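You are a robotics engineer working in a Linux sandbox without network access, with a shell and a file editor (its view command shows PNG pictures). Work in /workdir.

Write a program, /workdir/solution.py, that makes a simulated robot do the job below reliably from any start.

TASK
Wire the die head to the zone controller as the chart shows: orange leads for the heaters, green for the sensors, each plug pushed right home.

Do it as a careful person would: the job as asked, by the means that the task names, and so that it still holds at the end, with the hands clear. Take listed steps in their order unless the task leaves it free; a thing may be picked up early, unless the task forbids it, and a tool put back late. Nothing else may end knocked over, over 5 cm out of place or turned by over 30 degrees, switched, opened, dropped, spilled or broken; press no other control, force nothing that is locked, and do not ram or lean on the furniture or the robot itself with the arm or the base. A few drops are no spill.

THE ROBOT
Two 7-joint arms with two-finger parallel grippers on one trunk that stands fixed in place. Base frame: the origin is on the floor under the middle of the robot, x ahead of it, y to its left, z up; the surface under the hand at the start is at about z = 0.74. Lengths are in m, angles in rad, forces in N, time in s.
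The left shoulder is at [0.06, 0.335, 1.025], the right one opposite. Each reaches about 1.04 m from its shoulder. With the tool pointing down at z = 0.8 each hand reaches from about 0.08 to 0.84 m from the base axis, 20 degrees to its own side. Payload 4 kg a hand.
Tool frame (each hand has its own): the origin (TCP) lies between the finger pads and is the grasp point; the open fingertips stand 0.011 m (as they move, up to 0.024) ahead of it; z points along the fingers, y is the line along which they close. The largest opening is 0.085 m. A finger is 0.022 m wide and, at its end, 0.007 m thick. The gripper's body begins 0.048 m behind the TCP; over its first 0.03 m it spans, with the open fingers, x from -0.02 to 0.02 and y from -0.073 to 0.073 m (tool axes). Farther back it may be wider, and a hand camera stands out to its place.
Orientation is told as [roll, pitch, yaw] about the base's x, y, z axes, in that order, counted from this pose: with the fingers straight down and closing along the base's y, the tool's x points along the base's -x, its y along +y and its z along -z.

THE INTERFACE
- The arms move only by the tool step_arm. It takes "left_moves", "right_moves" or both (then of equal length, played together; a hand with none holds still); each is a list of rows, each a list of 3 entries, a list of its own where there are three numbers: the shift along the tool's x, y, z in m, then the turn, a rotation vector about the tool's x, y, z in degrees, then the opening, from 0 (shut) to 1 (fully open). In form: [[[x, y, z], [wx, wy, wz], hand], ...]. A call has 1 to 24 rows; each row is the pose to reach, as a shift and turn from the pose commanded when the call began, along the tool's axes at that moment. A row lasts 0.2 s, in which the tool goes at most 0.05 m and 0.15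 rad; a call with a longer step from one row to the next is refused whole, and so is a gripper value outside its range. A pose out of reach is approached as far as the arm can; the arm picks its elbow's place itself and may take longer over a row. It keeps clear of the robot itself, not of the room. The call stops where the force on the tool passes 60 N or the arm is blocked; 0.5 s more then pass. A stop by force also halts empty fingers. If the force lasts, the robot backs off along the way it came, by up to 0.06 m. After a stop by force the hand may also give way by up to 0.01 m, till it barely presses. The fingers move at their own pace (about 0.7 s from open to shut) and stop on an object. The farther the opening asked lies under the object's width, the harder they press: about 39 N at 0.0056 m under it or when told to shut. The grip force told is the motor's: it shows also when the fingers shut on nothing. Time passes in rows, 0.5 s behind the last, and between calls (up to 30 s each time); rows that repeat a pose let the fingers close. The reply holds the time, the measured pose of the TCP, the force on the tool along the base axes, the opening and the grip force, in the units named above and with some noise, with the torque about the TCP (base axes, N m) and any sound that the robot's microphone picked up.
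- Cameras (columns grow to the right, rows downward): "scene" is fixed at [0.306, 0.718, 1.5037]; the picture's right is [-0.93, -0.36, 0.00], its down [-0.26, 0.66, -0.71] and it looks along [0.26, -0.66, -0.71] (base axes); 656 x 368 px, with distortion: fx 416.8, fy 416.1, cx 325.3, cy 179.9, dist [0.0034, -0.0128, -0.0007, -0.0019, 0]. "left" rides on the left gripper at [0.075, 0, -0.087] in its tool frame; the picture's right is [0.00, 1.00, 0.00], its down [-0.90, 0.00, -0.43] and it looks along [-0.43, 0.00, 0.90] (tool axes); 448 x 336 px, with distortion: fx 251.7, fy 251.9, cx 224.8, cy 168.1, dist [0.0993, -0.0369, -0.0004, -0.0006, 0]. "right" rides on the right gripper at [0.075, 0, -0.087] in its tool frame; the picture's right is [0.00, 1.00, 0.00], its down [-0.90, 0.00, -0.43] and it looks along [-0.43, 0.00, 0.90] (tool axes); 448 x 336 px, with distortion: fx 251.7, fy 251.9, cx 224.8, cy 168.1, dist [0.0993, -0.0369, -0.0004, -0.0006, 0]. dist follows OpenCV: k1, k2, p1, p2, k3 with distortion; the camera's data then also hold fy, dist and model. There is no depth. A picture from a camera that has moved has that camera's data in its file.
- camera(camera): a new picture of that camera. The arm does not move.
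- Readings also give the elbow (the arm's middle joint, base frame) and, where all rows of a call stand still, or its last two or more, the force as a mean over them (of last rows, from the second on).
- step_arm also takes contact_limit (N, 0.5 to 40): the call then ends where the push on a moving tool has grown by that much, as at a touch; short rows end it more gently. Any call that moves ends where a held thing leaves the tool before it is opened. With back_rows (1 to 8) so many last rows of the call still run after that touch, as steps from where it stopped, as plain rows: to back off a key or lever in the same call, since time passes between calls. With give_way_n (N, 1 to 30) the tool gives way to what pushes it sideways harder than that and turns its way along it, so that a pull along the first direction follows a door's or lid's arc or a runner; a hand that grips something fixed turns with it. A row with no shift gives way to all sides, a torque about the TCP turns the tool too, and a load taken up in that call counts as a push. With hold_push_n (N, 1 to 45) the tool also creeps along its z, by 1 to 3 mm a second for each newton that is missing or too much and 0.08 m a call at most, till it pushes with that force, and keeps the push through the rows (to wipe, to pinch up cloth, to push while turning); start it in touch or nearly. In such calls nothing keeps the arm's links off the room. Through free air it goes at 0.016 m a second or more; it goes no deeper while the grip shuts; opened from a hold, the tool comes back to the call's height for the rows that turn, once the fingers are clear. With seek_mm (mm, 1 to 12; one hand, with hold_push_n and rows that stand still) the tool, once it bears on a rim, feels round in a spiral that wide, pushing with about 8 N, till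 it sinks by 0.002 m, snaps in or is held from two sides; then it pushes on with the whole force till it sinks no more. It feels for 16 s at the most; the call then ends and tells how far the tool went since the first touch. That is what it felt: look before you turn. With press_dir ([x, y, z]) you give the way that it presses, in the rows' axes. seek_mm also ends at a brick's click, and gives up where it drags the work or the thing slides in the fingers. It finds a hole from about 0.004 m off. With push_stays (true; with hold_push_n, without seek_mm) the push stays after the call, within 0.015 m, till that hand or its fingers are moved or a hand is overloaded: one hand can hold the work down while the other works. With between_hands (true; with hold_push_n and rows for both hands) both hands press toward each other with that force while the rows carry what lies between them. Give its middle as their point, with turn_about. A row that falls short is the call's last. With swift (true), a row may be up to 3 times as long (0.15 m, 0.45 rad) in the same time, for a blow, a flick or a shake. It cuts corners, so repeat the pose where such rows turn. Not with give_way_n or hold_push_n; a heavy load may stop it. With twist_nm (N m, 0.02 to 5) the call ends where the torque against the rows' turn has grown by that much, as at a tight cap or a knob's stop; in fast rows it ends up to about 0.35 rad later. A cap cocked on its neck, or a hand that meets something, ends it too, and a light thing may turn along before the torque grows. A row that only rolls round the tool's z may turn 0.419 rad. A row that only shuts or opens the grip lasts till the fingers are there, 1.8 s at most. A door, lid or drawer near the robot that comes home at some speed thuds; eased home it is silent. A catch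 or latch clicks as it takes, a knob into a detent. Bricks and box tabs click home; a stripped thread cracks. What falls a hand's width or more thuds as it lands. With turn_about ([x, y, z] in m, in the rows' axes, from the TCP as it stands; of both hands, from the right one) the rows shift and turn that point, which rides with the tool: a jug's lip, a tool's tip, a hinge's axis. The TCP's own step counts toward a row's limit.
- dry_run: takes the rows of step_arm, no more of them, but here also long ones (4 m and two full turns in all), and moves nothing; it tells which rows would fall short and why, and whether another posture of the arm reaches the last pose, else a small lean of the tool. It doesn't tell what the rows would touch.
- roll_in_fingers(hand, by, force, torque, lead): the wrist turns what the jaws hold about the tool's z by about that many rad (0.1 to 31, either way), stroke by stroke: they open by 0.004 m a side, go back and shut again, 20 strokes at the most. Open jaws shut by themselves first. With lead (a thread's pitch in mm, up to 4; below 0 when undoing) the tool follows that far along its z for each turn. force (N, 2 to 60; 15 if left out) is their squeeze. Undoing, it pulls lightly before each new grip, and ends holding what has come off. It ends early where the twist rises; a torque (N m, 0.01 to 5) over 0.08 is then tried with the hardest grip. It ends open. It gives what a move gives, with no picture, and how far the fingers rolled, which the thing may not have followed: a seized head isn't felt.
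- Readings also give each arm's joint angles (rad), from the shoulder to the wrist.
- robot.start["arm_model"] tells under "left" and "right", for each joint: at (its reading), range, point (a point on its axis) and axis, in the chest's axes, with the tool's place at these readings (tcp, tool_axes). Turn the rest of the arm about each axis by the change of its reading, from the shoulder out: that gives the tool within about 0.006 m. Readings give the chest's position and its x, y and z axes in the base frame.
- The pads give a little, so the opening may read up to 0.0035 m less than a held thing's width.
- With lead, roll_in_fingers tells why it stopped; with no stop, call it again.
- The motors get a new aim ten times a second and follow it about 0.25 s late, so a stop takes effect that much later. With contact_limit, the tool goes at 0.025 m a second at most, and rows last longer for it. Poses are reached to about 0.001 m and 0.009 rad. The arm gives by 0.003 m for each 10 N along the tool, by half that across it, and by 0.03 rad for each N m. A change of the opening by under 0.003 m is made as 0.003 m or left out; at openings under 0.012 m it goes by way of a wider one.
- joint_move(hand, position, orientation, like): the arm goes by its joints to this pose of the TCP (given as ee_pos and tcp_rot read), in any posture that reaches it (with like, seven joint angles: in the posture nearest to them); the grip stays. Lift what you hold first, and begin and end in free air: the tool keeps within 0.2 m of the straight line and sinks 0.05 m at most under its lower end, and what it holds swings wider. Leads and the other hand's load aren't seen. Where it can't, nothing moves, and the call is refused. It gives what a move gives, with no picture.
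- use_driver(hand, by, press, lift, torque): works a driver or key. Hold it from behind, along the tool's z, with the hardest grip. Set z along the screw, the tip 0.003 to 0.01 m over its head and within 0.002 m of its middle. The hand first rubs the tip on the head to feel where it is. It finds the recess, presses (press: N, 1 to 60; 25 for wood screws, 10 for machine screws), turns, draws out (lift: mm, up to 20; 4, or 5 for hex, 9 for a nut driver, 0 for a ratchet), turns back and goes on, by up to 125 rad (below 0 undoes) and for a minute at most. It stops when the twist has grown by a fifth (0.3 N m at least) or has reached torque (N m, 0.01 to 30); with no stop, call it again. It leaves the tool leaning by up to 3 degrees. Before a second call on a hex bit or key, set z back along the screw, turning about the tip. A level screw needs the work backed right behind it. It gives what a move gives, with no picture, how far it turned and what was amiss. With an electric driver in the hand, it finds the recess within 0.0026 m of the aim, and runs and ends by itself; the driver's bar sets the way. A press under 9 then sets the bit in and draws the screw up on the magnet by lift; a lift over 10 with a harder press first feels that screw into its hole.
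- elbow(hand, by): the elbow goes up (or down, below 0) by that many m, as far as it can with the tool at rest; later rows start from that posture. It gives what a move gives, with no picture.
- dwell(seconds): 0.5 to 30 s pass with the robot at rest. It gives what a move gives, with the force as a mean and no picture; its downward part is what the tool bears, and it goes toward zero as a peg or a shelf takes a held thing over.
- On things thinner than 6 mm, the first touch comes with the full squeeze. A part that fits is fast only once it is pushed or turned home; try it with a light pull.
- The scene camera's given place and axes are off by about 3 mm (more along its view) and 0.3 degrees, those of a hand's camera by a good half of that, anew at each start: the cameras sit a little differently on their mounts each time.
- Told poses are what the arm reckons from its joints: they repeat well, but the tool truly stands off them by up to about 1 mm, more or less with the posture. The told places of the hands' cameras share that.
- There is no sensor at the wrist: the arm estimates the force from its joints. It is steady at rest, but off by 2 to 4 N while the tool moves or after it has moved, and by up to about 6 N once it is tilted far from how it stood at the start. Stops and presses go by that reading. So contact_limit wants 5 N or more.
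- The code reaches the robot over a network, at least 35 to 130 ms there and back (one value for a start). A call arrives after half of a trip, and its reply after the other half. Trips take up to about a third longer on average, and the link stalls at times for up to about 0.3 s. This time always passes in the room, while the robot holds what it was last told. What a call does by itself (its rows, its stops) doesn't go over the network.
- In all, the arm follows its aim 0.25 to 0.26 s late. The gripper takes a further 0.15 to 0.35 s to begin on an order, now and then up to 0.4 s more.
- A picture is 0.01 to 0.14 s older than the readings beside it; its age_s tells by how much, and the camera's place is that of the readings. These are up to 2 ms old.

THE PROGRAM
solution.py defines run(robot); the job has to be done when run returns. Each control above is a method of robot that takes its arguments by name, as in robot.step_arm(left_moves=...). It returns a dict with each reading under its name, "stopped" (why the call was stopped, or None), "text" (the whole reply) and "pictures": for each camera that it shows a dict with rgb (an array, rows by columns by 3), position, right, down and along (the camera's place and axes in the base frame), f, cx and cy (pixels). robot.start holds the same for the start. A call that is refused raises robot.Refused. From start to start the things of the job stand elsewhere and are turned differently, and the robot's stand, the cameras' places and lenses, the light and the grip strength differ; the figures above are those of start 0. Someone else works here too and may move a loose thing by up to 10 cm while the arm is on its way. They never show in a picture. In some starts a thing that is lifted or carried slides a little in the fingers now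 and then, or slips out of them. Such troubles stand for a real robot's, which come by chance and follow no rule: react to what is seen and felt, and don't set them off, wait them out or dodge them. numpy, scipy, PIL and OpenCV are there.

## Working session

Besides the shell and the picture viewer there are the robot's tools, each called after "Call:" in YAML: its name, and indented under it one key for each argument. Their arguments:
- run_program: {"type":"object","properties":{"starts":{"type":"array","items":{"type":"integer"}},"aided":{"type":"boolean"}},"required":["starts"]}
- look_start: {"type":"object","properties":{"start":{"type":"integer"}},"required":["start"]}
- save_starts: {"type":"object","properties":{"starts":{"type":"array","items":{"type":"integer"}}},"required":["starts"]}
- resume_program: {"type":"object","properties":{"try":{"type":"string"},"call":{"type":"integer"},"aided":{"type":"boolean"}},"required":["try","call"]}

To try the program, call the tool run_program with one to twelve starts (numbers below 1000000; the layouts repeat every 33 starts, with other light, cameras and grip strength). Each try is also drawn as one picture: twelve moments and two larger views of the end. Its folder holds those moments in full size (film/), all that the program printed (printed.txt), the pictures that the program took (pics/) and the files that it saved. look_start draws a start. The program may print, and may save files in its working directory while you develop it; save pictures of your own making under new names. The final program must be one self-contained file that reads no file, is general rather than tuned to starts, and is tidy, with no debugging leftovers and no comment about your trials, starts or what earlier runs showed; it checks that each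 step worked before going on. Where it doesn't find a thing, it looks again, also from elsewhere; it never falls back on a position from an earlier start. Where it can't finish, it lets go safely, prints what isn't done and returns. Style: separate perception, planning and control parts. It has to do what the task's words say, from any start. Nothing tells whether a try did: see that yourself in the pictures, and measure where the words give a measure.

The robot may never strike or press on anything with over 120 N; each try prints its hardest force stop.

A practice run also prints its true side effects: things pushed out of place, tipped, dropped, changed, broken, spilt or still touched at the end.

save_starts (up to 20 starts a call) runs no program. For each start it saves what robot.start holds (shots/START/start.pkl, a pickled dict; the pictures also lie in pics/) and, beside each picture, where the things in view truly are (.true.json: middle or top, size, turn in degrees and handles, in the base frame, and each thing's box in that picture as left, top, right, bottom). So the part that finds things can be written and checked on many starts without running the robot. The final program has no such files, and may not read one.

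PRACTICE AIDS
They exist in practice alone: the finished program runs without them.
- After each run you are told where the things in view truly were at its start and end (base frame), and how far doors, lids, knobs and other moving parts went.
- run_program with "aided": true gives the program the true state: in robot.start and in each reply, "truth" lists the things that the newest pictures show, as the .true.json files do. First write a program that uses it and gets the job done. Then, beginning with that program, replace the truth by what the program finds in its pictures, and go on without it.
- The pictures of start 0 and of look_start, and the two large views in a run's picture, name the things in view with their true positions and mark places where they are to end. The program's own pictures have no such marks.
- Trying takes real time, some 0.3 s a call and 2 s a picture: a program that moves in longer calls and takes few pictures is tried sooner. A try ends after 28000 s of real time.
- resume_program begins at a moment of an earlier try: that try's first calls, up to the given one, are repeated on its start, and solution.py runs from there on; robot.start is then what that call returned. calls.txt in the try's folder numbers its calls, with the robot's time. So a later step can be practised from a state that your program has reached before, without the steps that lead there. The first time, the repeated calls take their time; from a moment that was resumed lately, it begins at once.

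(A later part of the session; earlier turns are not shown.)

```bash
cd /workdir; ls; wc -l dev/src/*.py; cat dev/src/00_head.py dev/src/60_plan.py
```

```text
dev
pics
runs
shots
solution.py
start0
v
   201 dev/src/00_head.py
    43 dev/src/01_dbg.py
    81 dev/src/10_view.py
   122 dev/src/20_panels.py
    68 dev/src/25_chart.py
   264 dev/src/30_plugs.py
    64 dev/src/40_cords.py
   154 dev/src/50_bench.py
   421 dev/src/60_plan.py
   151 dev/src/70_arms.py
   247 dev/src/75_handle.py
   168 dev/src/80_job.py
  1984 total
"""Wires the die head to the zone controller as the chart shows.

Perception finds the socket panels, reads the chart and the labels, and finds the plugs and their cords.
Planning picks the next plug, its socket and a hand with room to grasp it.
Control carries the plug over, pushes it home and checks that it is fast.
Lengths are in m, angles in rad and forces in N; places are in the base frame unless noted.
"""
import functools
import itertools
from dataclasses import dataclass, field, replace

import cv2
import numpy as np
from scipy import ndimage
from scipy.optimize import least_squares, linear_sum_assignment, minimize
from scipy.spatial import cKDTree
from scipy.spatial.transform import Rotation

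# ----------------------------------------------------------------------------------------------------------------------
# Dimensions of the parts, and geometry
# ----------------------------------------------------------------------------------------------------------------------

HANDS = ("left", "right")
SIDE = {"left": 1.0, "right": -1.0}
SHOULDER = {hand: np.array([0.06, SIDE[hand] * 0.335, 1.025]) for hand in HANDS}
UP = np.array([0.0, 0.0, 1.0])
TOOL_DOWN = np.diag([-1.0, 1.0, -1.0])
CAMERA_ON_TOOL = np.array([0.075, 0.0, -0.087])

ROUGH_TABLE_Z = 0.74
SOCKET_HEIGHT = 0.0503
SOCKET_PITCH = 0.046
SOCKET_COUNT = 6
BOX_SIZE = np.array([0.125, 0.30, 0.12])
CORD_WIDTH = 0.004
CORD_LENGTH = 0.53
FULL_OPENING = 0.085


@dataclass(frozen=True, eq=False)
class Kind:
    """A kind of lead. Its plug's frame lies in the middle of the body, with x toward the pins."""
    name: str
    warmth_sign: float
    is_round: bool
    half_width: float
    half_height: float
    pins: tuple
    pin_radius: float
    half_length: float = 0.0138
    pin_length: float = 0.0122
    tail_length: float = 0.0243

    @property
    def other(self):
        return SENSOR if self is HEATER else HEATER


HEATER = Kind("heater", 1.0, True, 0.009, 0.009, (0.0,), 0.0043)
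SENSOR = Kind("sensor", -1.0, False, 0.0125, 0.007, (-0.0055, 0.0055), 0.002)
KINDS = (HEATER, SENSOR)


def heading(yaw):
    return np.array([np.cos(yaw), np.sin(yaw), 0.0])


def wrapped(angle):
    return (angle + np.pi) % (2 * np.pi) - np.pi


def turned(yaw=0.0, pitch=0.0, roll=0.0):
    """Axes rolled about x, then pitched (x rising), then turned about the vertical."""
    return Rotation.from_euler("xyz", [roll, -pitch, yaw]).as_matrix()


def tool_axes(yaw=0.0, lean=0.0):
    """Tool axes with the fingers down, leaning toward the heading `yaw`."""
    return turned(yaw, lean) @ TOOL_DOWN


@dataclass
class Pose:
    position: np.ndarray
    axes: np.ndarray

    def to_base(self, points):
        return np.asarray(points) @ self.axes.T + self.position

    def to_local(self, points):
        return (np.asarray(points) - self.position) @ self.axes

    def shifted(self, shift):
        return Pose(self.position + shift, self.axes)

    def backed(self, distance):
        """A tool's pose, drawn back along its fingers."""
        return self.shifted(-distance * self.axes[:, 2])

    def times(self, other):
        return Pose(self.to_base(other.position), self.axes @ other.axes)

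    def inverse(self):
        return Pose(-self.position @ self.axes, self.axes.T)

    def toward(self, other, share):
        turn = Rotation.from_matrix(self.axes.T @ other.axes).as_rotvec()
        return Pose(self.position + share * (other.position - self.position),
                    self.axes @ Rotation.from_rotvec(share * turn).as_matrix())

    def distance(self, other):
        return float(np.linalg.norm(self.position - other.position))

    def angle(self, other):
        return float(Rotation.from_matrix(self.axes.T @ other.axes).magnitude())

    @property
    def yaw(self):
        return float(np.arctan2(self.axes[1, 0], self.axes[0, 0]))

    @property
    def pitch(self):
        return float(np.arcsin(np.clip(self.axes[2, 0], -1.0, 1.0)))

    @property
    def lean(self):
        """How far a tool's fingers are from pointing straight down."""
        return float(np.arccos(np.clip(-self.axes[2, 2], -1.0, 1.0)))


def camera_at(place, lean):
    """The tool pose that puts the hand's camera at this place."""
    axes = tool_axes(lean=lean)
    return Pose(np.array(place) - axes @ CAMERA_ON_TOOL, axes)


def fingertip_depth(opening):
    """How far the fingertips stand ahead of the TCP; they swing on links 0.057 long."""
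    return np.sqrt(0.057 ** 2 - (opening / 2 - 0.0058) ** 2) - 0.0326


def gripper_blocks(opening):
    """The gripper as blocks in the tool frame: three for a finger, then the body with the camera.

    Each block runs between two rectangles (z, x from, x to, y from, y to) and has its mirror image at -y.
    """
    tip, inner = fingertip_depth(opening), opening / 2
    finger = [(tip, -0.011, 0.011, inner, inner + 0.008), (tip - 0.036, -0.0115, 0.0115, inner, inner + 0.014),
              (tip - 0.046, -0.0175, 0.0175, inner - 0.002, inner + 0.032),
              (-0.062, -0.02, 0.02, 0.45 * inner, 0.065 + 0.2 * inner), (-0.1, -0.02, 0.02, 0.0, 0.06)]
    return np.array([*zip(finger, finger[1:]),
                     ((-0.048, -0.018, 0.018, 0.0, 0.02), (-0.1, -0.02, 0.02, 0.0, 0.04)),
                     ((-0.1, -0.04, 0.04, 0.0, 0.042), (-0.25, -0.04, 0.04, 0.0, 0.042)),
                     ((-0.082, -0.056, -0.03, 0.0, 0.02), (-0.12, -0.056, -0.03, 0.0, 0.02)),
                     ((-0.084, 0.065, 0.098, 0.0, 0.017), (-0.12, 0.04, 0.098, 0.0, 0.017)),
                     ((-0.135, 0.04, 0.082, 0.0, 0.05), (-0.172, 0.04, 0.082, 0.0, 0.05))])


def gripper_gap(tool, opening, points):
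    """About how near the points come to the gripper and to the space between its fingers; below 0 if inside."""
    local = tool.to_local(points)
    x, y, z = local[np.all(np.abs(local - (0.0, 0.0, -0.1)) < (0.13, 0.11, 0.17), axis=1)].T
    gap = 0.03
    for front, back in gripper_blocks(opening):
        share = np.clip((z - front[0]) / (back[0] - front[0]), 0.0, 1.0)
        _, x_from, x_to, _, y_to = front[:, None] + share * (back - front)[:, None]
        beyond = np.max([z - front[0], back[0] - z, x_from - x, x - x_to, np.abs(y) - y_to], axis=0)
        gap = beyond.min(initial=gap)
    return gap


def round_part(*ends):
    """The corners of a round part that runs along x between these (x, radius)."""
    angles = np.linspace(0, 2 * np.pi, 12, endpoint=False)
    return np.array([(x, radius * np.cos(angle), radius * np.sin(angle)) for x, radius in ends for angle in angles])


@functools.cache
def plug_body(kind):
    """The corners of a plug's body, in the plug's frame."""
    corners = round_part((-1, 1), (1, 1)) if kind.is_round else np.array(list(itertools.product((-1, 1), repeat=3)))
    return corners * (kind.half_length, kind.half_width, kind.half_height)


def lowest_point(kind, pose):
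    """The height of a plug's lowest point, on its body or at the tips of its pins."""
    tips = round_part((kind.half_length + kind.pin_length, kind.pin_radius))
    return pose.to_base(np.r_[plug_body(kind), tips])[:, 2].min()


@functools.cache
def plug_tail(kind):
    """The corners of the black boot behind a plug's body, and those of the first bit of cord."""
    return (round_part((-kind.half_length, 0.0039), (-kind.tail_length, 0.0027)),
            round_part((-kind.tail_length, CORD_WIDTH / 2), (-kind.tail_length - 0.006, CORD_WIDTH / 2)))


class Trouble(Exception):
    """Something that the job needs can't be found or done."""


# ----------------------------------------------------------------------------------------------------------------------
# Planning
# ----------------------------------------------------------------------------------------------------------------------

LEANS = np.radians([12.0, 22.0, 33.0])
SPARE_OPENING = 0.014
THUMB_OPENING = 0.011
EASY_SPAN, WIDEST_SPAN = 0.8 * CORD_LENGTH, 0.87 * CORD_LENGTH
SHIFT_COST, MOST_PREPARING_COST = 1.8, 4.0
PULL_TURNS, PULL_LENGTHS = (-1.4, -1.0, -0.6, -0.3, 0.0, 0.3, 0.6, 1.0, 1.4), (0.07, 0.11, 0.15, 0.2)
# Where the fingers may come down, ahead of and beside the place where they are to shut.
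ENTRIES = ([(ahead, 0.0) for ahead in (0.0, -0.015, 0.02, -0.03, 0.035, -0.045, -0.06, -0.08, -0.1)]
           + list(itertools.product((0.0, -0.03, -0.06), (-0.025, 0.025, -0.045, 0.045))))


@dataclass(eq=False)
class Grip:
    """A way to take hold of a plug or its cord.

    The tool comes down at `entry` from its pose, slides in under any cords that hang there, and shuts on `width`.
    """
    tool: Pose
    entry: np.ndarray
    width: float
    risk: float

    @property
    def cost(self):
        return 2 * self.risk

    @property
    def is_on_cord(self):
        return self.width == CORD_WIDTH

    def way_in(self):
        entry = self.tool.shifted(self.entry)
        return [entry.backed(0.09), entry.backed(0.02), entry, self.tool.shifted(self.entry[2] * UP), self.tool]

    def way_out(self):
        entry = self.tool.shifted(self.entry * (1, 1, 0) + 0.005 * UP)
        return [self.tool.shifted(0.005 * UP), entry, entry.backed(0.04)]


@dataclass(eq=False)
class Move:
    """A hand takes a plug into `socket` or, with none, to a better place on the table. The tool lets go at `end`."""
    plug: Plug
    hand: str
    grip: Grip
    end: Pose
    socket: Socket
    cost: float


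def pinch_pose(place, yaw, lean, width, floor):
    """The tool pose that has this place between the pads, with the fingertips just clear of the floor."""
    axes = tool_axes(yaw, lean)
    ahead = fingertip_depth(width) - (place[2] - floor - 0.0012 - 0.011 * abs(np.sin(lean))) / np.cos(lean)
    return Pose(place - ahead * axes[:, 2], axes)


def upright_size(kind, pose):
    """A plug's width and height as it lies."""
    size = 2 * kind.half_width, 2 * kind.half_height
    return size[::-1] if is_on_edge(pose) else size


def body_pinch(kind, pose, lean, yaw=0.0):
    """The tool pose that holds a plug just behind its middle, so that the fingers stay clear of the panel."""
    width, height = upright_size(kind, pose)
    place = pose.to_base([-0.004, 0.0, 0.0])
    return pinch_pose(place, pose.yaw + yaw, lean + pose.pitch * np.cos(yaw), width, place[2] - height / 2)


def thumb_pose(socket, way_out, lean):
    """The tool pose in which the fingertips, astride the boot, touch the back of a plug in this socket."""
    axes = tool_axes(socket.pose.yaw, lean)
    back = socket.plug_pose(way_out).to_base([-socket.kind.half_length, 0.0, -0.002])
    return Pose(back - axes @ (-0.011, 0.0, fingertip_depth(THUMB_OPENING)), axes)


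def strain(hand, *tools):
    """The cost of reaching these tool poses in turn: small in the middle of the arm's range and very large beyond it."""
    cost = 0.0
    for tool, yaw in zip(tools, np.abs(np.unwrap([wrapped(tool.yaw + np.pi) for tool in tools]))):
        stretch = np.linalg.norm(tool.backed(0.31).position - SHOULDER[hand])
        cost += (0.3 * stretch + 2 * max(0.0, stretch - 0.66) + 200 * max(0.0, stretch - 0.725)
                 + tool.lean * (0.3 + 20 * max(0.0, 0.49 - stretch)) + 0.1 * yaw + 10 * max(0.0, yaw - 2.2))
    return cost


def carried(tool, pose, goal):
    """Where the tool is once it has carried what it holds from `pose` to `goal`."""
    return goal.times(pose.inverse()).times(tool)


class Surroundings:
    """What a hand has to mind near one plug: the boxes, the other plugs and the other cords.

    `coming` gives a weight to each socket whose cord may be hung up before this plug's turn.
    """

    def __init__(self, bench, plug, coming=None):
        self.table_z, self.coming = bench.table_z, coming or {}
        self.solids = np.concatenate([bench.box_points] + [other.surface() for other in bench.plugs if other.socket])
        self.is_pinned = bench.is_pinned(plug)
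        others = [other for other in bench.loose_plugs() if other is not plug]
        alike, unlike = [np.concatenate([bench.cords[kind], *[other.cord for other in others if other.kind is kind]])
                         for kind in (plug.kind, plug.kind.other)]
        self.cords = np.concatenate([alike[cKDTree(plug.cord[:26]).query(alike)[0] > 0.009], unlike])
        # Just behind a seated plug, its cord can't give way.
        roots = [self.cords[np.linalg.norm(self.cords - other.pose.position, axis=1) < 0.055]
                 for other in bench.plugs if other.socket]
        self.plugs = np.concatenate([np.zeros((0, 3)), *[root[root[:, 2] > self.table_z + 0.03] for root in roots],
                                     *[other.surface() for other in others]])

    def risk(self, tool, opening, cords):
        """0 where the hand has room, 1 where it meets a cord, more where it meets a plug or a box."""
        return (np.clip((0.006 - gripper_gap(tool, opening, cords)) / 0.006, 0.0, 1.0)
                + 2 * np.clip((0.003 - gripper_gap(tool, opening, self.plugs)) / 0.004, 0.0, 1.0)
                + 100 * (gripper_gap(tool, opening, self.solids) < 0.004))

    def drag(self, start, end):
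        """How far shut fingers that go along the table between these places would drag a cord that hangs there."""
        way = (end - start)[:2]
        along, across, _ = Pose(start, turned(np.arctan2(way[1], way[0]))).to_local(self.cords).T
        heights = self.cords[:, 2] - self.table_z
        met = np.sort(along[(along > 0.005) & (heights > 0.008) & (np.abs(across) < 0.012 + 0.3 * heights)])
        return max(0.0, np.linalg.norm(way) + 0.02 - met[4]) if len(met) > 4 else 0.0

    def best_grip(self, tool, width, height):
        """The least risky way in to this tool pose, round a thing of this width and height."""
        opening, grips = width + SPARE_OPENING, []
        if gripper_gap(tool, opening, self.solids) < 0.004:
            return Grip(tool, np.zeros(3), width, 100.0)
        low = self.cords[self.cords[:, 2] < self.table_z + height + 0.002]
        for ahead, beside in ENTRIES:
            slide = np.hypot(ahead, beside)
            risk = 5 * slide + 0.1 * (beside != 0)
            if risk < min((grip.risk for grip in grips), default=np.inf):
                entry = turned(tool.yaw + np.pi) @ (ahead, beside, height + 0.003 if beside else 0.005)
                on_the_way = max(self.risk(tool.shifted(share * entry), opening, low) for share in (0.0, 0.5))
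                risk += self.risk(tool.shifted(entry), opening, self.cords) + (1 + 15 * slide) * on_the_way
                grips.append(Grip(tool, entry, width, risk))
        return min(grips, key=lambda grip: grip.risk)


def body_grips(plug, surroundings, yaw=0.0):
< truncated lines 371-395 >
...1, place[2] - 0.012)
        for turn, lean in itertools.product((0.0, np.pi), (0.05, LEANS[1])):
            grip = surroundings.best_grip(pinch_pose(place, yaw + turn, lean, CORD_WIDTH, floor), CORD_WIDTH, 0.004)
            if grip.risk < 100:
                grips.append((grip, Pose(np.r_[place[:2], floor], turned(yaw)), length))
    return sorted(grips, key=lambda entry: entry[0].cost + 3 * entry[2])


def ferry_strain(kind, pose, socket):
    """The least strain with which one hand takes a plug from this pose to the socket."""
    flat = Pose(pose.position, turned(pose.yaw))
    tools = [body_pinch(kind, flat, lean) for lean in LEANS]
    return min(strain(hand, tool, carried(tool, flat, socket.plug_pose())) for hand in HANDS for tool in tools)


def lead_openings(bench, lead, socket):
    """The ways to begin a lead that is to join this socket to its partner.

    Each is a plug, its socket, the strain of taking it there, and the further cost for the whole lead. The first
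    plug should not drag its partner along, nor cross it, since the twisted cord would lift the partner.
    """
    openings = []
    for (plug, other), goal in itertools.product(itertools.permutations(lead), (socket, socket.partner)):
        side = np.sign(bench.across(plug.pose) - bench.across(other.pose))
        crossing = np.clip(1.0 - side * (bench.across(goal.pose) - bench.across(other.pose)) / 0.05, 0.0, 1.0)
        ends_twisted = side * (bench.across(goal.pose) - bench.across(goal.partner.pose)) < 0
        drag = max(0.0, goal.plug_pose().distance(other.pose) - EASY_SPAN)
        ways = plug.pose.distance(goal.pose) ** 2 + other.pose.distance(goal.partner.pose) ** 2
        cost = 4.5 * crossing + 0.4 * ends_twisted + 15 * drag + 2 * ways
        openings.append((plug, goal, min(ferry_strain(plug.kind, plug.pose, goal), 2.5),
                         cost + min(ferry_strain(plug.kind, other.pose, goal.partner), 2.5)))
    return openings


@functools.cache
def hanging_cord(socket):
    """The line along which the cord will hang from this socket to its partner, and down to the table in between."""
    first, second = (end.plug_pose().to_base([-end.kind.tail_length, 0.0, 0.0]) for end in (socket, socket.partner))
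    half_span, along = (first - second) / 2, np.sin(np.linspace(-np.pi / 2, np.pi / 2, 61))[:, None]
    bulge = np.sqrt(max(0.0, (0.444 * CORD_LENGTH) ** 2 - half_span @ half_span)) * socket.pose.axes[:, 0]
    return second + (1 + along) * half_span - (1 - along ** 2) ** 0.85 * (bulge + 0.9 * SOCKET_HEIGHT * UP)


def cover(pose, socket):
    """About 1 where the cord of this socket will hang in the way of a hand at this pose; more where it hangs low."""
    cord = hanging_cord(socket)
    nearness = np.clip((0.05 - np.linalg.norm((cord - pose.position)[:, :2], axis=1)) / 0.025, 0.0, 1.0)
    return np.max(nearness * (0.7 + 0.7 * (socket.pose.position[2] - cord[:, 2]) / SOCKET_HEIGHT))


def hindrance(plug, lead):
    """From 0 to 1, how much another lead that lies on the table is in the way of a hand at this plug."""
    points = np.concatenate([part for other in lead for part in (other.cord, other.surface())])
    opening = upright_size(plug.kind, plug.pose)[0] + SPARE_OPENING
    return np.clip((0.004 - gripper_gap(body_pinch(plug.kind, plug.pose, LEANS[0]), opening, points)) / 0.006, 0.0, 1.0)


def next_connections(bench):
    """The plugs that may go in next, each with its socket and a cost.

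    A begun lead is finished first. The others get their sockets and their order so that the plugs have short ways,
    a lead that is in the way of another goes before it, and few finished cords come to hang over those that are left.
    """
    paired = [plug for plug in bench.loose_plugs() if plug.partner]
    leads = [(plug, plug.partner) for plug in paired
             if not plug.partner.socket and bench.across(plug.pose) > bench.across(plug.partner.pose)]
    sockets = bench.sockets[:SOCKET_COUNT]
    free = [socket for socket in sockets if not socket.plug and not socket.partner.plug]
    openings = {(lead, socket): lead_openings(bench, lead, socket)
                for lead, socket in itertools.product(leads, free) if lead[0].kind is socket.kind}
    covers = {(plug, socket): cover(plug.pose, socket) for plug, socket in itertools.product(paired, sockets)}
    hindrances = {(lead, other): sum(hindrance(plug, other) for plug in lead)
                  for lead, other in itertools.permutations(leads, 2)}

    @functools.cache
    def totals(leads_left, sockets_left):
        """For each lead and socket that may come next, the least cost of all that is left."""
        costs = {}
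        for (lead, socket), ways in openings.items():
            if lead in leads_left and socket in sockets_left:
                over = [sum(covers[plug, taken] for taken in sockets if taken not in sockets_left) for plug in lead]
                costs[lead, socket] = (min(first + further for _, _, first, further in ways)
                                       + sum(0.5 * count + 0.4 * count ** 2 for count in over)
                                       + 1.5 * sum(hindrances[lead, other] for other in leads_left - {lead})
                                       + min(totals(leads_left - {lead}, sockets_left - {socket}).values(), default=0))
        return costs

    begun = [plug for plug in paired if plug.partner.socket]
    connections = [(plug, plug.partner.socket.partner, -5.0) for plug in begun]
    costs = totals(frozenset(leads), frozenset(free))
    for (lead, socket), total in costs.items():
        least = min(further for *_, further in openings[lead, socket])
        cost = 3 * (total - min(costs.values())) + 1.5 * sum(covers[plug, socket] for plug in begun)
        for plug, goal, _, further in openings[lead, socket]:
            is_in_the_way = any(hindrance(other, [plug]) > 0.5 for other in begun)
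            connections.append((plug, goal, further - least + (0.3 * cost - 4.0 if is_in_the_way else cost)))
    return connections


def place_cost(bench, plug, socket, surroundings, pose):
    """How awkward it would be to take a plug on from this pose to its socket."""
    span = pose.distance(plug.partner.pose)
    is_twisted = ((bench.across(pose) - bench.across(plug.partner.pose))
                  * (bench.across(socket.pose) - bench.across(socket.partner.pose)) < 0)
    tool = body_pinch(plug.kind, pose, LEANS[0])
    return (2 * pose.distance(plug.pose) + ferry_strain(plug.kind, pose, socket) + 0.3 * is_twisted
            + 6 * max(0.0, span - EASY_SPAN) + 100 * (span > WIDEST_SPAN)
            + min(surroundings.risk(tool, 2 * plug.kind.half_width + 0.03, surroundings.cords), 3.0)
            + sum(weight * cover(pose, other) for other, weight in surroundings.coming.items())
            + 0.5 * crossed_cords(bench, plug, pose))


def crossed_cords(bench, plug, pose):
    """How many loose cords of other leads a plug crosses on its way to this pose."""
    way = np.linspace(plug.pose.position, pose.position, 25)[2:, None, :2]
    return sum(np.linalg.norm(way - other.cord[:, :2], axis=2).min() < 0.008
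               for other in bench.loose_plugs() if other not in (plug, plug.partner))


def swept_plugs(bench, plug, pose):
    """About how many other loose plugs a plug's cord passes over while the plug is lifted to this pose."""
    fan = np.float32([plug.pose.position, pose.position, plug.cord[:20][-1]])[:, :2].copy()
    return sum(np.clip(1.0 + cv2.pointPolygonTest(fan, other.pose.position[:2], True) / 0.02, 0.0, 1.0)
               for other in bench.loose_plugs() if other is not plug)


def pulling_moves(bench, plug, socket, surroundings):
    """Moves that draw an awkwardly lying plug along the table by its cord."""
    moves = []
    for grip, cord, length in cord_grips(plug, surroundings)[:10]:
        pulls = []
        for turn, distance in itertools.product(PULL_TURNS, PULL_LENGTHS):
            way = heading(cord.yaw + turn)
            goal = Pose(np.r_[(cord.position - distance * way)[:2], bench.table_z + 0.004], turned(cord.yaw + turn))
            end = carried(grip.tool, cord, goal)
            if (bench.middle.to_local(goal.position)[0] > -0.32
                    and gripper_gap(end, FULL_OPENING / 2, surroundings.solids) > 0.01
                    and goal.distance(plug.partner.pose) + length < WIDEST_SPAN + 0.04):
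                pose = lying_pose(plug.kind, goal.position + length * way, goal.yaw, bench.table_z)
                cost = 0.3 * abs(turn) + 16 * surroundings.drag(grip.way_out()[1].position, end.position)
                pulls.append((cost + place_cost(bench, plug, socket, surroundings, pose), end))
        for hand in HANDS if pulls else ():
            cost, end = min(((cost + strain(hand, grip.tool, end), end) for cost, end in pulls), key=lambda way: way[0])
            moves.append(Move(plug, hand, grip, end, None, cost + grip.cost + 0.4 + 3 * length))
    return moves


def relaying_moves(bench, plug, socket, surroundings):
    """Moves that lift an awkwardly lying plug to a better place. One that stands on edge is tipped over there."""
    grid = itertools.product(np.arange(-0.25, -0.07, 0.035), np.arange(-0.45, 0.46, 0.03))
    poses = [lying_pose(plug.kind, bench.middle.to_base([x, y, 0.0]), bench.middle.yaw, bench.table_z) for x, y in grid]
    least_way = 0.04 + 0.05 * min(plug.times_shifted, 2)
    places = sorted(((place_cost(bench, plug, socket, surroundings, pose) + swept_plugs(bench, plug, pose), pose)
                     for pose in poses if pose.distance(plug.pose) > least_way), key=lambda place: place[0])[:20]
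    held = Pose(plug.pose.position, turned(plug.pose.yaw, plug.pose.pitch))
    roll, rise = (0.78 * (-1) ** plug.times_shifted, 0.02) if is_on_edge(plug.pose) else (0.0, 0.0)
    moves = []
    for grip in body_grips(plug, surroundings) + body_grips(plug, surroundings, np.pi) + pin_grips(plug, surroundings):
        ends = [(cost + 0.3 * abs(yaw),
                 carried(grip.tool, held, Pose(pose.position + rise * UP, turned(pose.yaw + yaw, roll=roll))))
                for (cost, pose), yaw in itertools.product(places, (0.0, -1.2, 1.2))]
        for hand in HANDS if grip.risk < 100 else ():
            cost, end = min(((cost + strain(hand, grip.tool, end), end) for cost, end in ends), key=lambda way: way[0])
            moves.append(Move(plug, hand, grip, end, None, cost + grip.cost))
    return moves


def connecting_moves(plug, socket, surroundings):
    held = Pose(plug.pose.position, turned(plug.pose.yaw, plug.pose.pitch))
    moves = []
    for grip, hand in itertools.product([] if is_on_edge(plug.pose) else body_grips(plug, surroundings), HANDS):
        end = carried(grip.tool, held, socket.plug_pose())
        moves.append(Move(plug, hand, grip, end, socket, grip.cost + strain(hand, grip.tool, end)))
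    return moves


def preparing_moves(bench, move, connections):
    """Safe shifts of the plugs that would be hard to get at once this move has hung up its cord."""
    pair = move.socket, move.socket.partner
    moves = []
    for plug in bench.loose_plugs():
        if plug is move.plug or not plug.partner or not plug.is_seen or plug.failed_grips or plug.times_shifted > 1:
            continue
        if plug is move.plug.partner:
            socket, surroundings = move.socket.partner, Surroundings(bench, plug)
            is_at_stake = min(grip.risk for grip in body_grips(plug, surroundings)) > 0.3
        else:
            socket = next((goal for other, goal, _ in connections if other is plug and goal not in pair), None)
            later = [other for other in bench.sockets[:SOCKET_COUNT]
                     if not other.plug and socket not in (other, other.partner)]
            surroundings = Surroundings(bench, plug, {**dict.fromkeys(later, 0.4), move.socket: 3.0})
            is_at_stake = socket and cover(plug.pose, move.socket) > 0.55
        if is_at_stake:
            moves += pulling_moves(bench, plug, socket, surroundings) + relaying_moves(bench, plug, socket, surroundings)
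    return [move for move in moves if move.grip.risk < 0.35 and move.cost < MOST_PREPARING_COST]


def plan_moves(bench):
    """The sensible next moves, the most promising first."""
    connections, moves = sorted(next_connections(bench), key=lambda connection: connection[2]), []
    for plug, socket, order_cost in connections:
        if len(moves) > 12 and order_cost + 0.3 > min(move.cost for move in moves):
            break
        surroundings = Surroundings(bench, plug)
        options = connecting_moves(plug, socket, surroundings)
        if plug.failed_grips or min((move.cost for move in options), default=np.inf) > SHIFT_COST:
            options += relaying_moves(bench, plug, socket, surroundings)
            if plug.failed_grips or not options or not is_on_edge(plug.pose):
                options += pulling_moves(bench, plug, socket, surroundings)
        for move in options:
            alike = sum(0.8 + 0.5 * (np.linalg.norm(failed.entry - move.grip.entry) < 0.01)
                        for failed in plug.failed_grips if failed.tool.distance(move.grip.tool) < 0.02)
            move.cost += order_cost + alike + 0.2 * len(plug.failed_grips) + 3 * (not plug.is_seen)
            move.cost += 0.0 if move.socket else 0.5 * plug.times_shifted
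        moves += options
    moves = sorted((move for move in moves if move.cost < 20), key=lambda move: move.cost)
    if moves and moves[0].socket:
        return sorted(preparing_moves(bench, moves[0], connections), key=lambda move: move.cost)[:6] + moves
    return moves


def easiest_push(socket):
    """The hand and the lean with which a plug in this socket is most easily pushed."""
    return min(itertools.product(HANDS, LEANS), key=lambda way: strain(way[0], thumb_pose(socket, 0.0, way[1])))


def lifted(bench, tool):
    """The pose above this one at which a plug is carried, in front of the boxes."""
    too_far = max(0.0, bench.middle.to_local(tool.position)[0] + 0.06)
    return tool.shifted((bench.table_z + 0.115 - tool.position[2]) * UP - too_far * bench.middle.axes[:, 0])


def route(bench, move):
    """The tool poses by which a move takes what it holds to just short of its end."""
    way_out = move.grip.way_out()
    if move.grip.is_on_cord:
        return [*way_out[:2], move.end.shifted(0.012 * UP)]
    if move.socket:
        over_end = move.end.shifted(0.08 * UP - 0.035 * move.socket.pose.axes[:, 0])
        return [*way_out, lifted(bench, way_out[-1]), over_end]
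    return [*way_out, lifted(bench, way_out[-1]), lifted(bench, move.end), move.end.shifted(0.02 * UP)]


def survey_stations(bench, stations):
    """For each camera place (x, y, z, lean) on the left, the tool poses of the two hands, mirrored about the middle."""
    return [{hand: [bench.middle.times(camera_at([x, SIDE[hand] * y, z], np.radians(lean)))] for hand in HANDS}
            for x, y, z, lean in stations]
```

```bash
cd /workdir; sed -n 160,200p dev/src/60_plan.py; cat dev/src/70_arms.py
```

```text
    tools = [pinch_pose(place, pose.yaw + turn, lean, width, surroundings.table_z)
             for turn, lean in ((0.0, 0.0), (np.pi, 0.0), (np.pi, LEANS[0]))]
    grips = [surroundings.best_grip(tool, width, kind.half_height + kind.pin_radius) for tool in tools]
    return [replace(grip, risk=grip.risk + surroundings.is_pinned + 0.3) for grip in grips]


def cord_grips(plug, surroundings):
    """Grips on the cord behind a plug, the best first, each with the cord's pose and its length from the plug."""
    grips = []
    for index in range(2, min(len(plug.cord) - 2, 24), 3):
        place, way = plug.cord[index], plug.cord[index - 2] - plug.cord[index + 2]
        yaw = np.arctan2(way[1], way[0])
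        length = plug.kind.tail_length + np.linalg.norm(np.diff(plug.cord[:index + 1], axis=0), axis=1).sum()
        floor = max(surroundings.table_z - 0.001, place[2] - 0.012)
        for turn, lean in itertools.product((0.0, np.pi), (0.05, LEANS[1])):
            grip = surroundings.best_grip(pinch_pose(place, yaw + turn, lean, CORD_WIDTH, floor), CORD_WIDTH, 0.004)
            if grip.risk < 100:
                grips.append((grip, Pose(np.r_[place[:2], floor], turned(yaw)), length))
    return sorted(grips, key=lambda entry: entry[0].cost + 3 * entry[2])


def ferry_strain(kind, pose, socket):
    """The least strain with which one hand takes a plug from this pose to the socket."""
    flat = Pose(pose.position, turned(pose.yaw))
    tools = [body_pinch(kind, flat, lean) for lean in LEANS]
    return min(strain(hand, tool, carried(tool, flat, socket.plug_pose())) for hand in HANDS for tool in tools)


def lead_openings(bench, lead, socket):
    """The ways to begin a lead that is to join this socket to its partner.

    Each is a plug, its socket, the strain of taking it there, and the further cost for the whole lead. The first
    plug should not drag its partner along, nor cross it, since the twisted cord would lift the partner.
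    """
    openings = []
    for (plug, other), goal in itertools.product(itertools.permutations(lead), (socket, socket.partner)):
        side = np.sign(bench.across(plug.pose) - bench.across(other.pose))
        crossing = np.clip(1.0 - side * (bench.across(goal.pose) - bench.across(other.pose)) / 0.05, 0.0, 1.0)
        ends_twisted = side * (bench.across(goal.pose) - bench.across(goal.partner.pose)) < 0
        drag = max(0.0, goal.plug_pose().distance(other.pose) - EASY_SPAN)
        ways = plug.pose.distance(goal.pose) ** 2 + other.pose.distance(goal.partner.pose) ** 2
# ----------------------------------------------------------------------------------------------------------------------
# Control: the arms
# ----------------------------------------------------------------------------------------------------------------------

class Arms:
    """Moves the hands along tool poses, keeps the latest readings, counts the snaps heard and takes pictures."""

    MOST_ROWS = 24
    TURN_PER_ROW = 0.13
    PLAIN_POSTURE = [-0.5, 0.4, -0.9, 1.6, 0.4, 1.3, 2.6]
    # With the wrist bent this way, the last joint has room to turn the tool far to either side.
    WORK_POSTURE = [-0.5, 0.4, -0.9, 1.6, 0.4 - np.pi, -1.3, 2.6 - np.pi]

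    def __init__(self, robot):
        self.robot, self.reading = robot, robot.start
        self.asked_opening = dict.fromkeys(HANDS, FULL_OPENING)
        self.mount_errors = dict.fromkeys(HANDS, np.zeros(6))
        self.side_errors = {hand: [] for hand in HANDS}
        self.snaps = 0

    def tool(self, hand):
        axes = Rotation.from_euler("xyz", self.reading[hand + "_tcp_rot"]).as_matrix() @ TOOL_DOWN
        return Pose(np.array(self.reading[hand + "_ee_pos"]), axes)

    def opening(self, hand):
        return self.reading[hand + "_width"]

    def force(self, hand):
        return np.array(self.reading[hand + "_force"])

    def look(self, hand):
        picture = self.robot.camera(camera=hand)["pictures"][hand]
        return View(picture, hand, self.tool(hand), self.opening(hand), self.mount_errors[hand])

    def rows(self, hand, path):
        start = self.tool(hand)
        return [[start.to_local(pose.position).tolist(),
                 Rotation.from_matrix(start.axes.T @ pose.axes).as_rotvec(degrees=True).tolist(),
                 self.asked_opening[hand] / FULL_OPENING] for pose in path]

    def step(self, paths, **options):
        """Plays one pose a row, for each hand that has a path. Tells whether nothing stopped the arms."""
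        moves = {hand + "_moves": self.rows(hand, path) for hand, path in paths.items()}
        self.reading = self.robot.step_arm(**moves, **options)
        self.snaps += any(sound in str(self.reading.get("heard")) for sound in ("snap", "click"))
        if "out of reach" in self.reading["text"]: debug("  ~", [l[:5] + l[54:] for l in self.reading["text"].split("\n") if "out of reach" in l])  #DBG
        return not self.reading["stopped"]

    def move(self, stops, pace=0.045, **options):
        """Takes each hand through its stops on straight lines, at `pace` a row. Tells whether they got there."""
        paths = {}
        for hand, poses in stops.items():
            paths[hand] = []
            for start, end in zip([self.tool(hand), *poses], poses):
                count = int(max(start.distance(end) / pace, start.angle(end) / self.TURN_PER_ROW)) + 1
                paths[hand] += [start.toward(end, row / count) for row in range(1, count + 1)]
        length = max(map(len, paths.values())) + 1
        paths = {hand: path + [path[-1]] * (length - len(path)) for hand, path in paths.items()}
        for first in range(0, length, self.MOST_ROWS):
            part = {hand: path[first:first + self.MOST_ROWS] for hand, path in paths.items()}
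            if not self.step(part, **options) or not all(self.settles_at(hand, part[hand][-1]) for hand in part):
                return False
        return True

    def feel(self, hand, stops, limit=9.0, pace=0.005):
        """Moves slowly and stops at a touch. Tells whether the hand got through all its stops."""
        return all(self.move({hand: [stop]}, pace, contact_limit=limit)
                   for stop in stops if self.tool(hand).distance(stop) > 0.001)

    def seek(self, hand, direction, spiral):
        """Presses lightly along a direction and feels round for a hole."""
        tool = self.tool(hand)
        self.step({hand: [tool] * 8}, hold_push_n=12.0, seek_mm=spiral, press_dir=(direction @ tool.axes).tolist())

    def push(self, hand, direction, axes, idle, farthest, forces):
        """Pushes along a direction with these forces in turn, wiggling in between, until something snaps; eases off.

        The arm yields under the load, so each step turns the tool back to `axes` and gives way to side forces.
        `idle` is the force that is read in free air.
        """
        start = aim = self.tool(hand)
        snaps, fingertips = self.snaps, np.array([0.0, 0.0, 0.02])
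        for wanted in forces:
            for _ in range(10):
                tool, load = self.tool(hand), self.force(hand) - idle
                missing, is_far = wanted + load @ direction, (tool.position - start.position) @ direction > farthest
                debug("   push", ((tool.position - start.position) * 1000).round(1), load.round(0), round(tool.angle(Pose(tool.position, axes)), 3), self.opening(hand), self.snaps - snaps) if VERBOSE else None  #DBG
                if missing < 2.0 or is_far:
                    break
                shift = min(0.0035, missing / 2500) * direction + (load - (load @ direction) * direction) / 4000
                goal = Pose(tool.to_base(fingertips) + shift - axes @ fingertips, axes)
                aim = aim.times(tool.inverse()).times(goal)
                if not self.step({hand: [goal]}):
                    return
            if self.snaps > snaps or is_far or wanted == forces[-1]:
                break
            debug("WIGGLE", wanted, ((tool.position - start.position) * 1000).round(1), load.round(0))  #DBG
            if not self.wiggle(hand, direction):
                return
        tool = self.tool(hand)
        debug("pushed", ((tool.position - start.position) * 1000).round(1), (self.force(hand) - idle).round(0), self.snaps - snaps)  #DBG
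        self.move({hand: [tool.times(aim.inverse()).times(tool)]}, 0.005)
        debug("   eased", ((self.tool(hand).position - start.position) * 1000).round(1), (self.force(hand) - idle).round(0)) if VERBOSE else None  #DBG

    def wiggle(self, hand, direction):
        """Spirals a little round a level direction and comes back to the middle, which frees pins that jam."""
        tool, across = self.tool(hand), np.cross(UP, direction)
        radii = np.r_[np.linspace(0.0005, 0.004, 21), 0.002, 0.0]
        return self.step({hand: [tool.shifted(radius * (np.cos(0.8 * row) * UP + np.sin(0.8 * row) * across))
                                 for row, radius in enumerate(radii)]})

    def is_at(self, hand, pose):
        return self.tool(hand).distance(pose) < 0.004 and self.tool(hand).angle(pose) < 0.02

    def settles_at(self, hand, pose):
        return self.is_at(hand, pose) or self.step({hand: [self.tool(hand)]}) and self.is_at(hand, pose)

    def can_reach(self, hand, stops):
        reply = self.robot.dry_run(**{hand + "_moves": self.rows(hand, stops)})
        if "fall short" in reply["text"]: debug("dry", reply["text"].replace("posture", "pose")[:150])  #DBG
        return "fall short" not in reply["text"]

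    def set_opening(self, hand, opening):
        """Opens or shuts the fingers with the tool at rest, and waits until they stand still."""
        self.asked_opening[hand] = opening
        for _ in range(4):
            before = self.opening(hand)
            self.step({hand: [self.tool(hand)]})
            if abs(self.opening(hand) - before) < 0.0006 or abs(self.opening(hand) - opening) < 0.0015:
                break

    def in_work_posture(self, hand):
        angles = self.reading[hand + "_joint angles"]
        return abs(angles[0]) < 1.7 and angles[4] < 0 and angles[5] < 0

    def take_work_posture(self, hand):
        """Changes the arm's posture in free air, in two goes where it finds no way in one."""
        for postures in ([self.WORK_POSTURE], [self.PLAIN_POSTURE, self.WORK_POSTURE]):
            for place in ([0.42, 0.3, 1.1], [0.38, 0.42, 1.06], [0.46, 0.2, 1.12], [0.5, 0.4, 1.15]):
                for posture in postures:
                    if self.in_work_posture(hand):
                        return
                    try:
                        self.reading = self.robot.joint_move(hand=hand, orientation=[0.0, 0.0, 0.0], like=posture,
                                                             position=[place[0], SIDE[hand] * place[1], place[2]])
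                        debug("posture", hand, place, posture[5], self.reading[hand + "_joint angles"])  #DBG
                    except self.robot.Refused as refusal:
                        debug("refused", hand, place, posture[5], refusal, self.reading[hand + "_joint angles"])  #DBG
                        break
```

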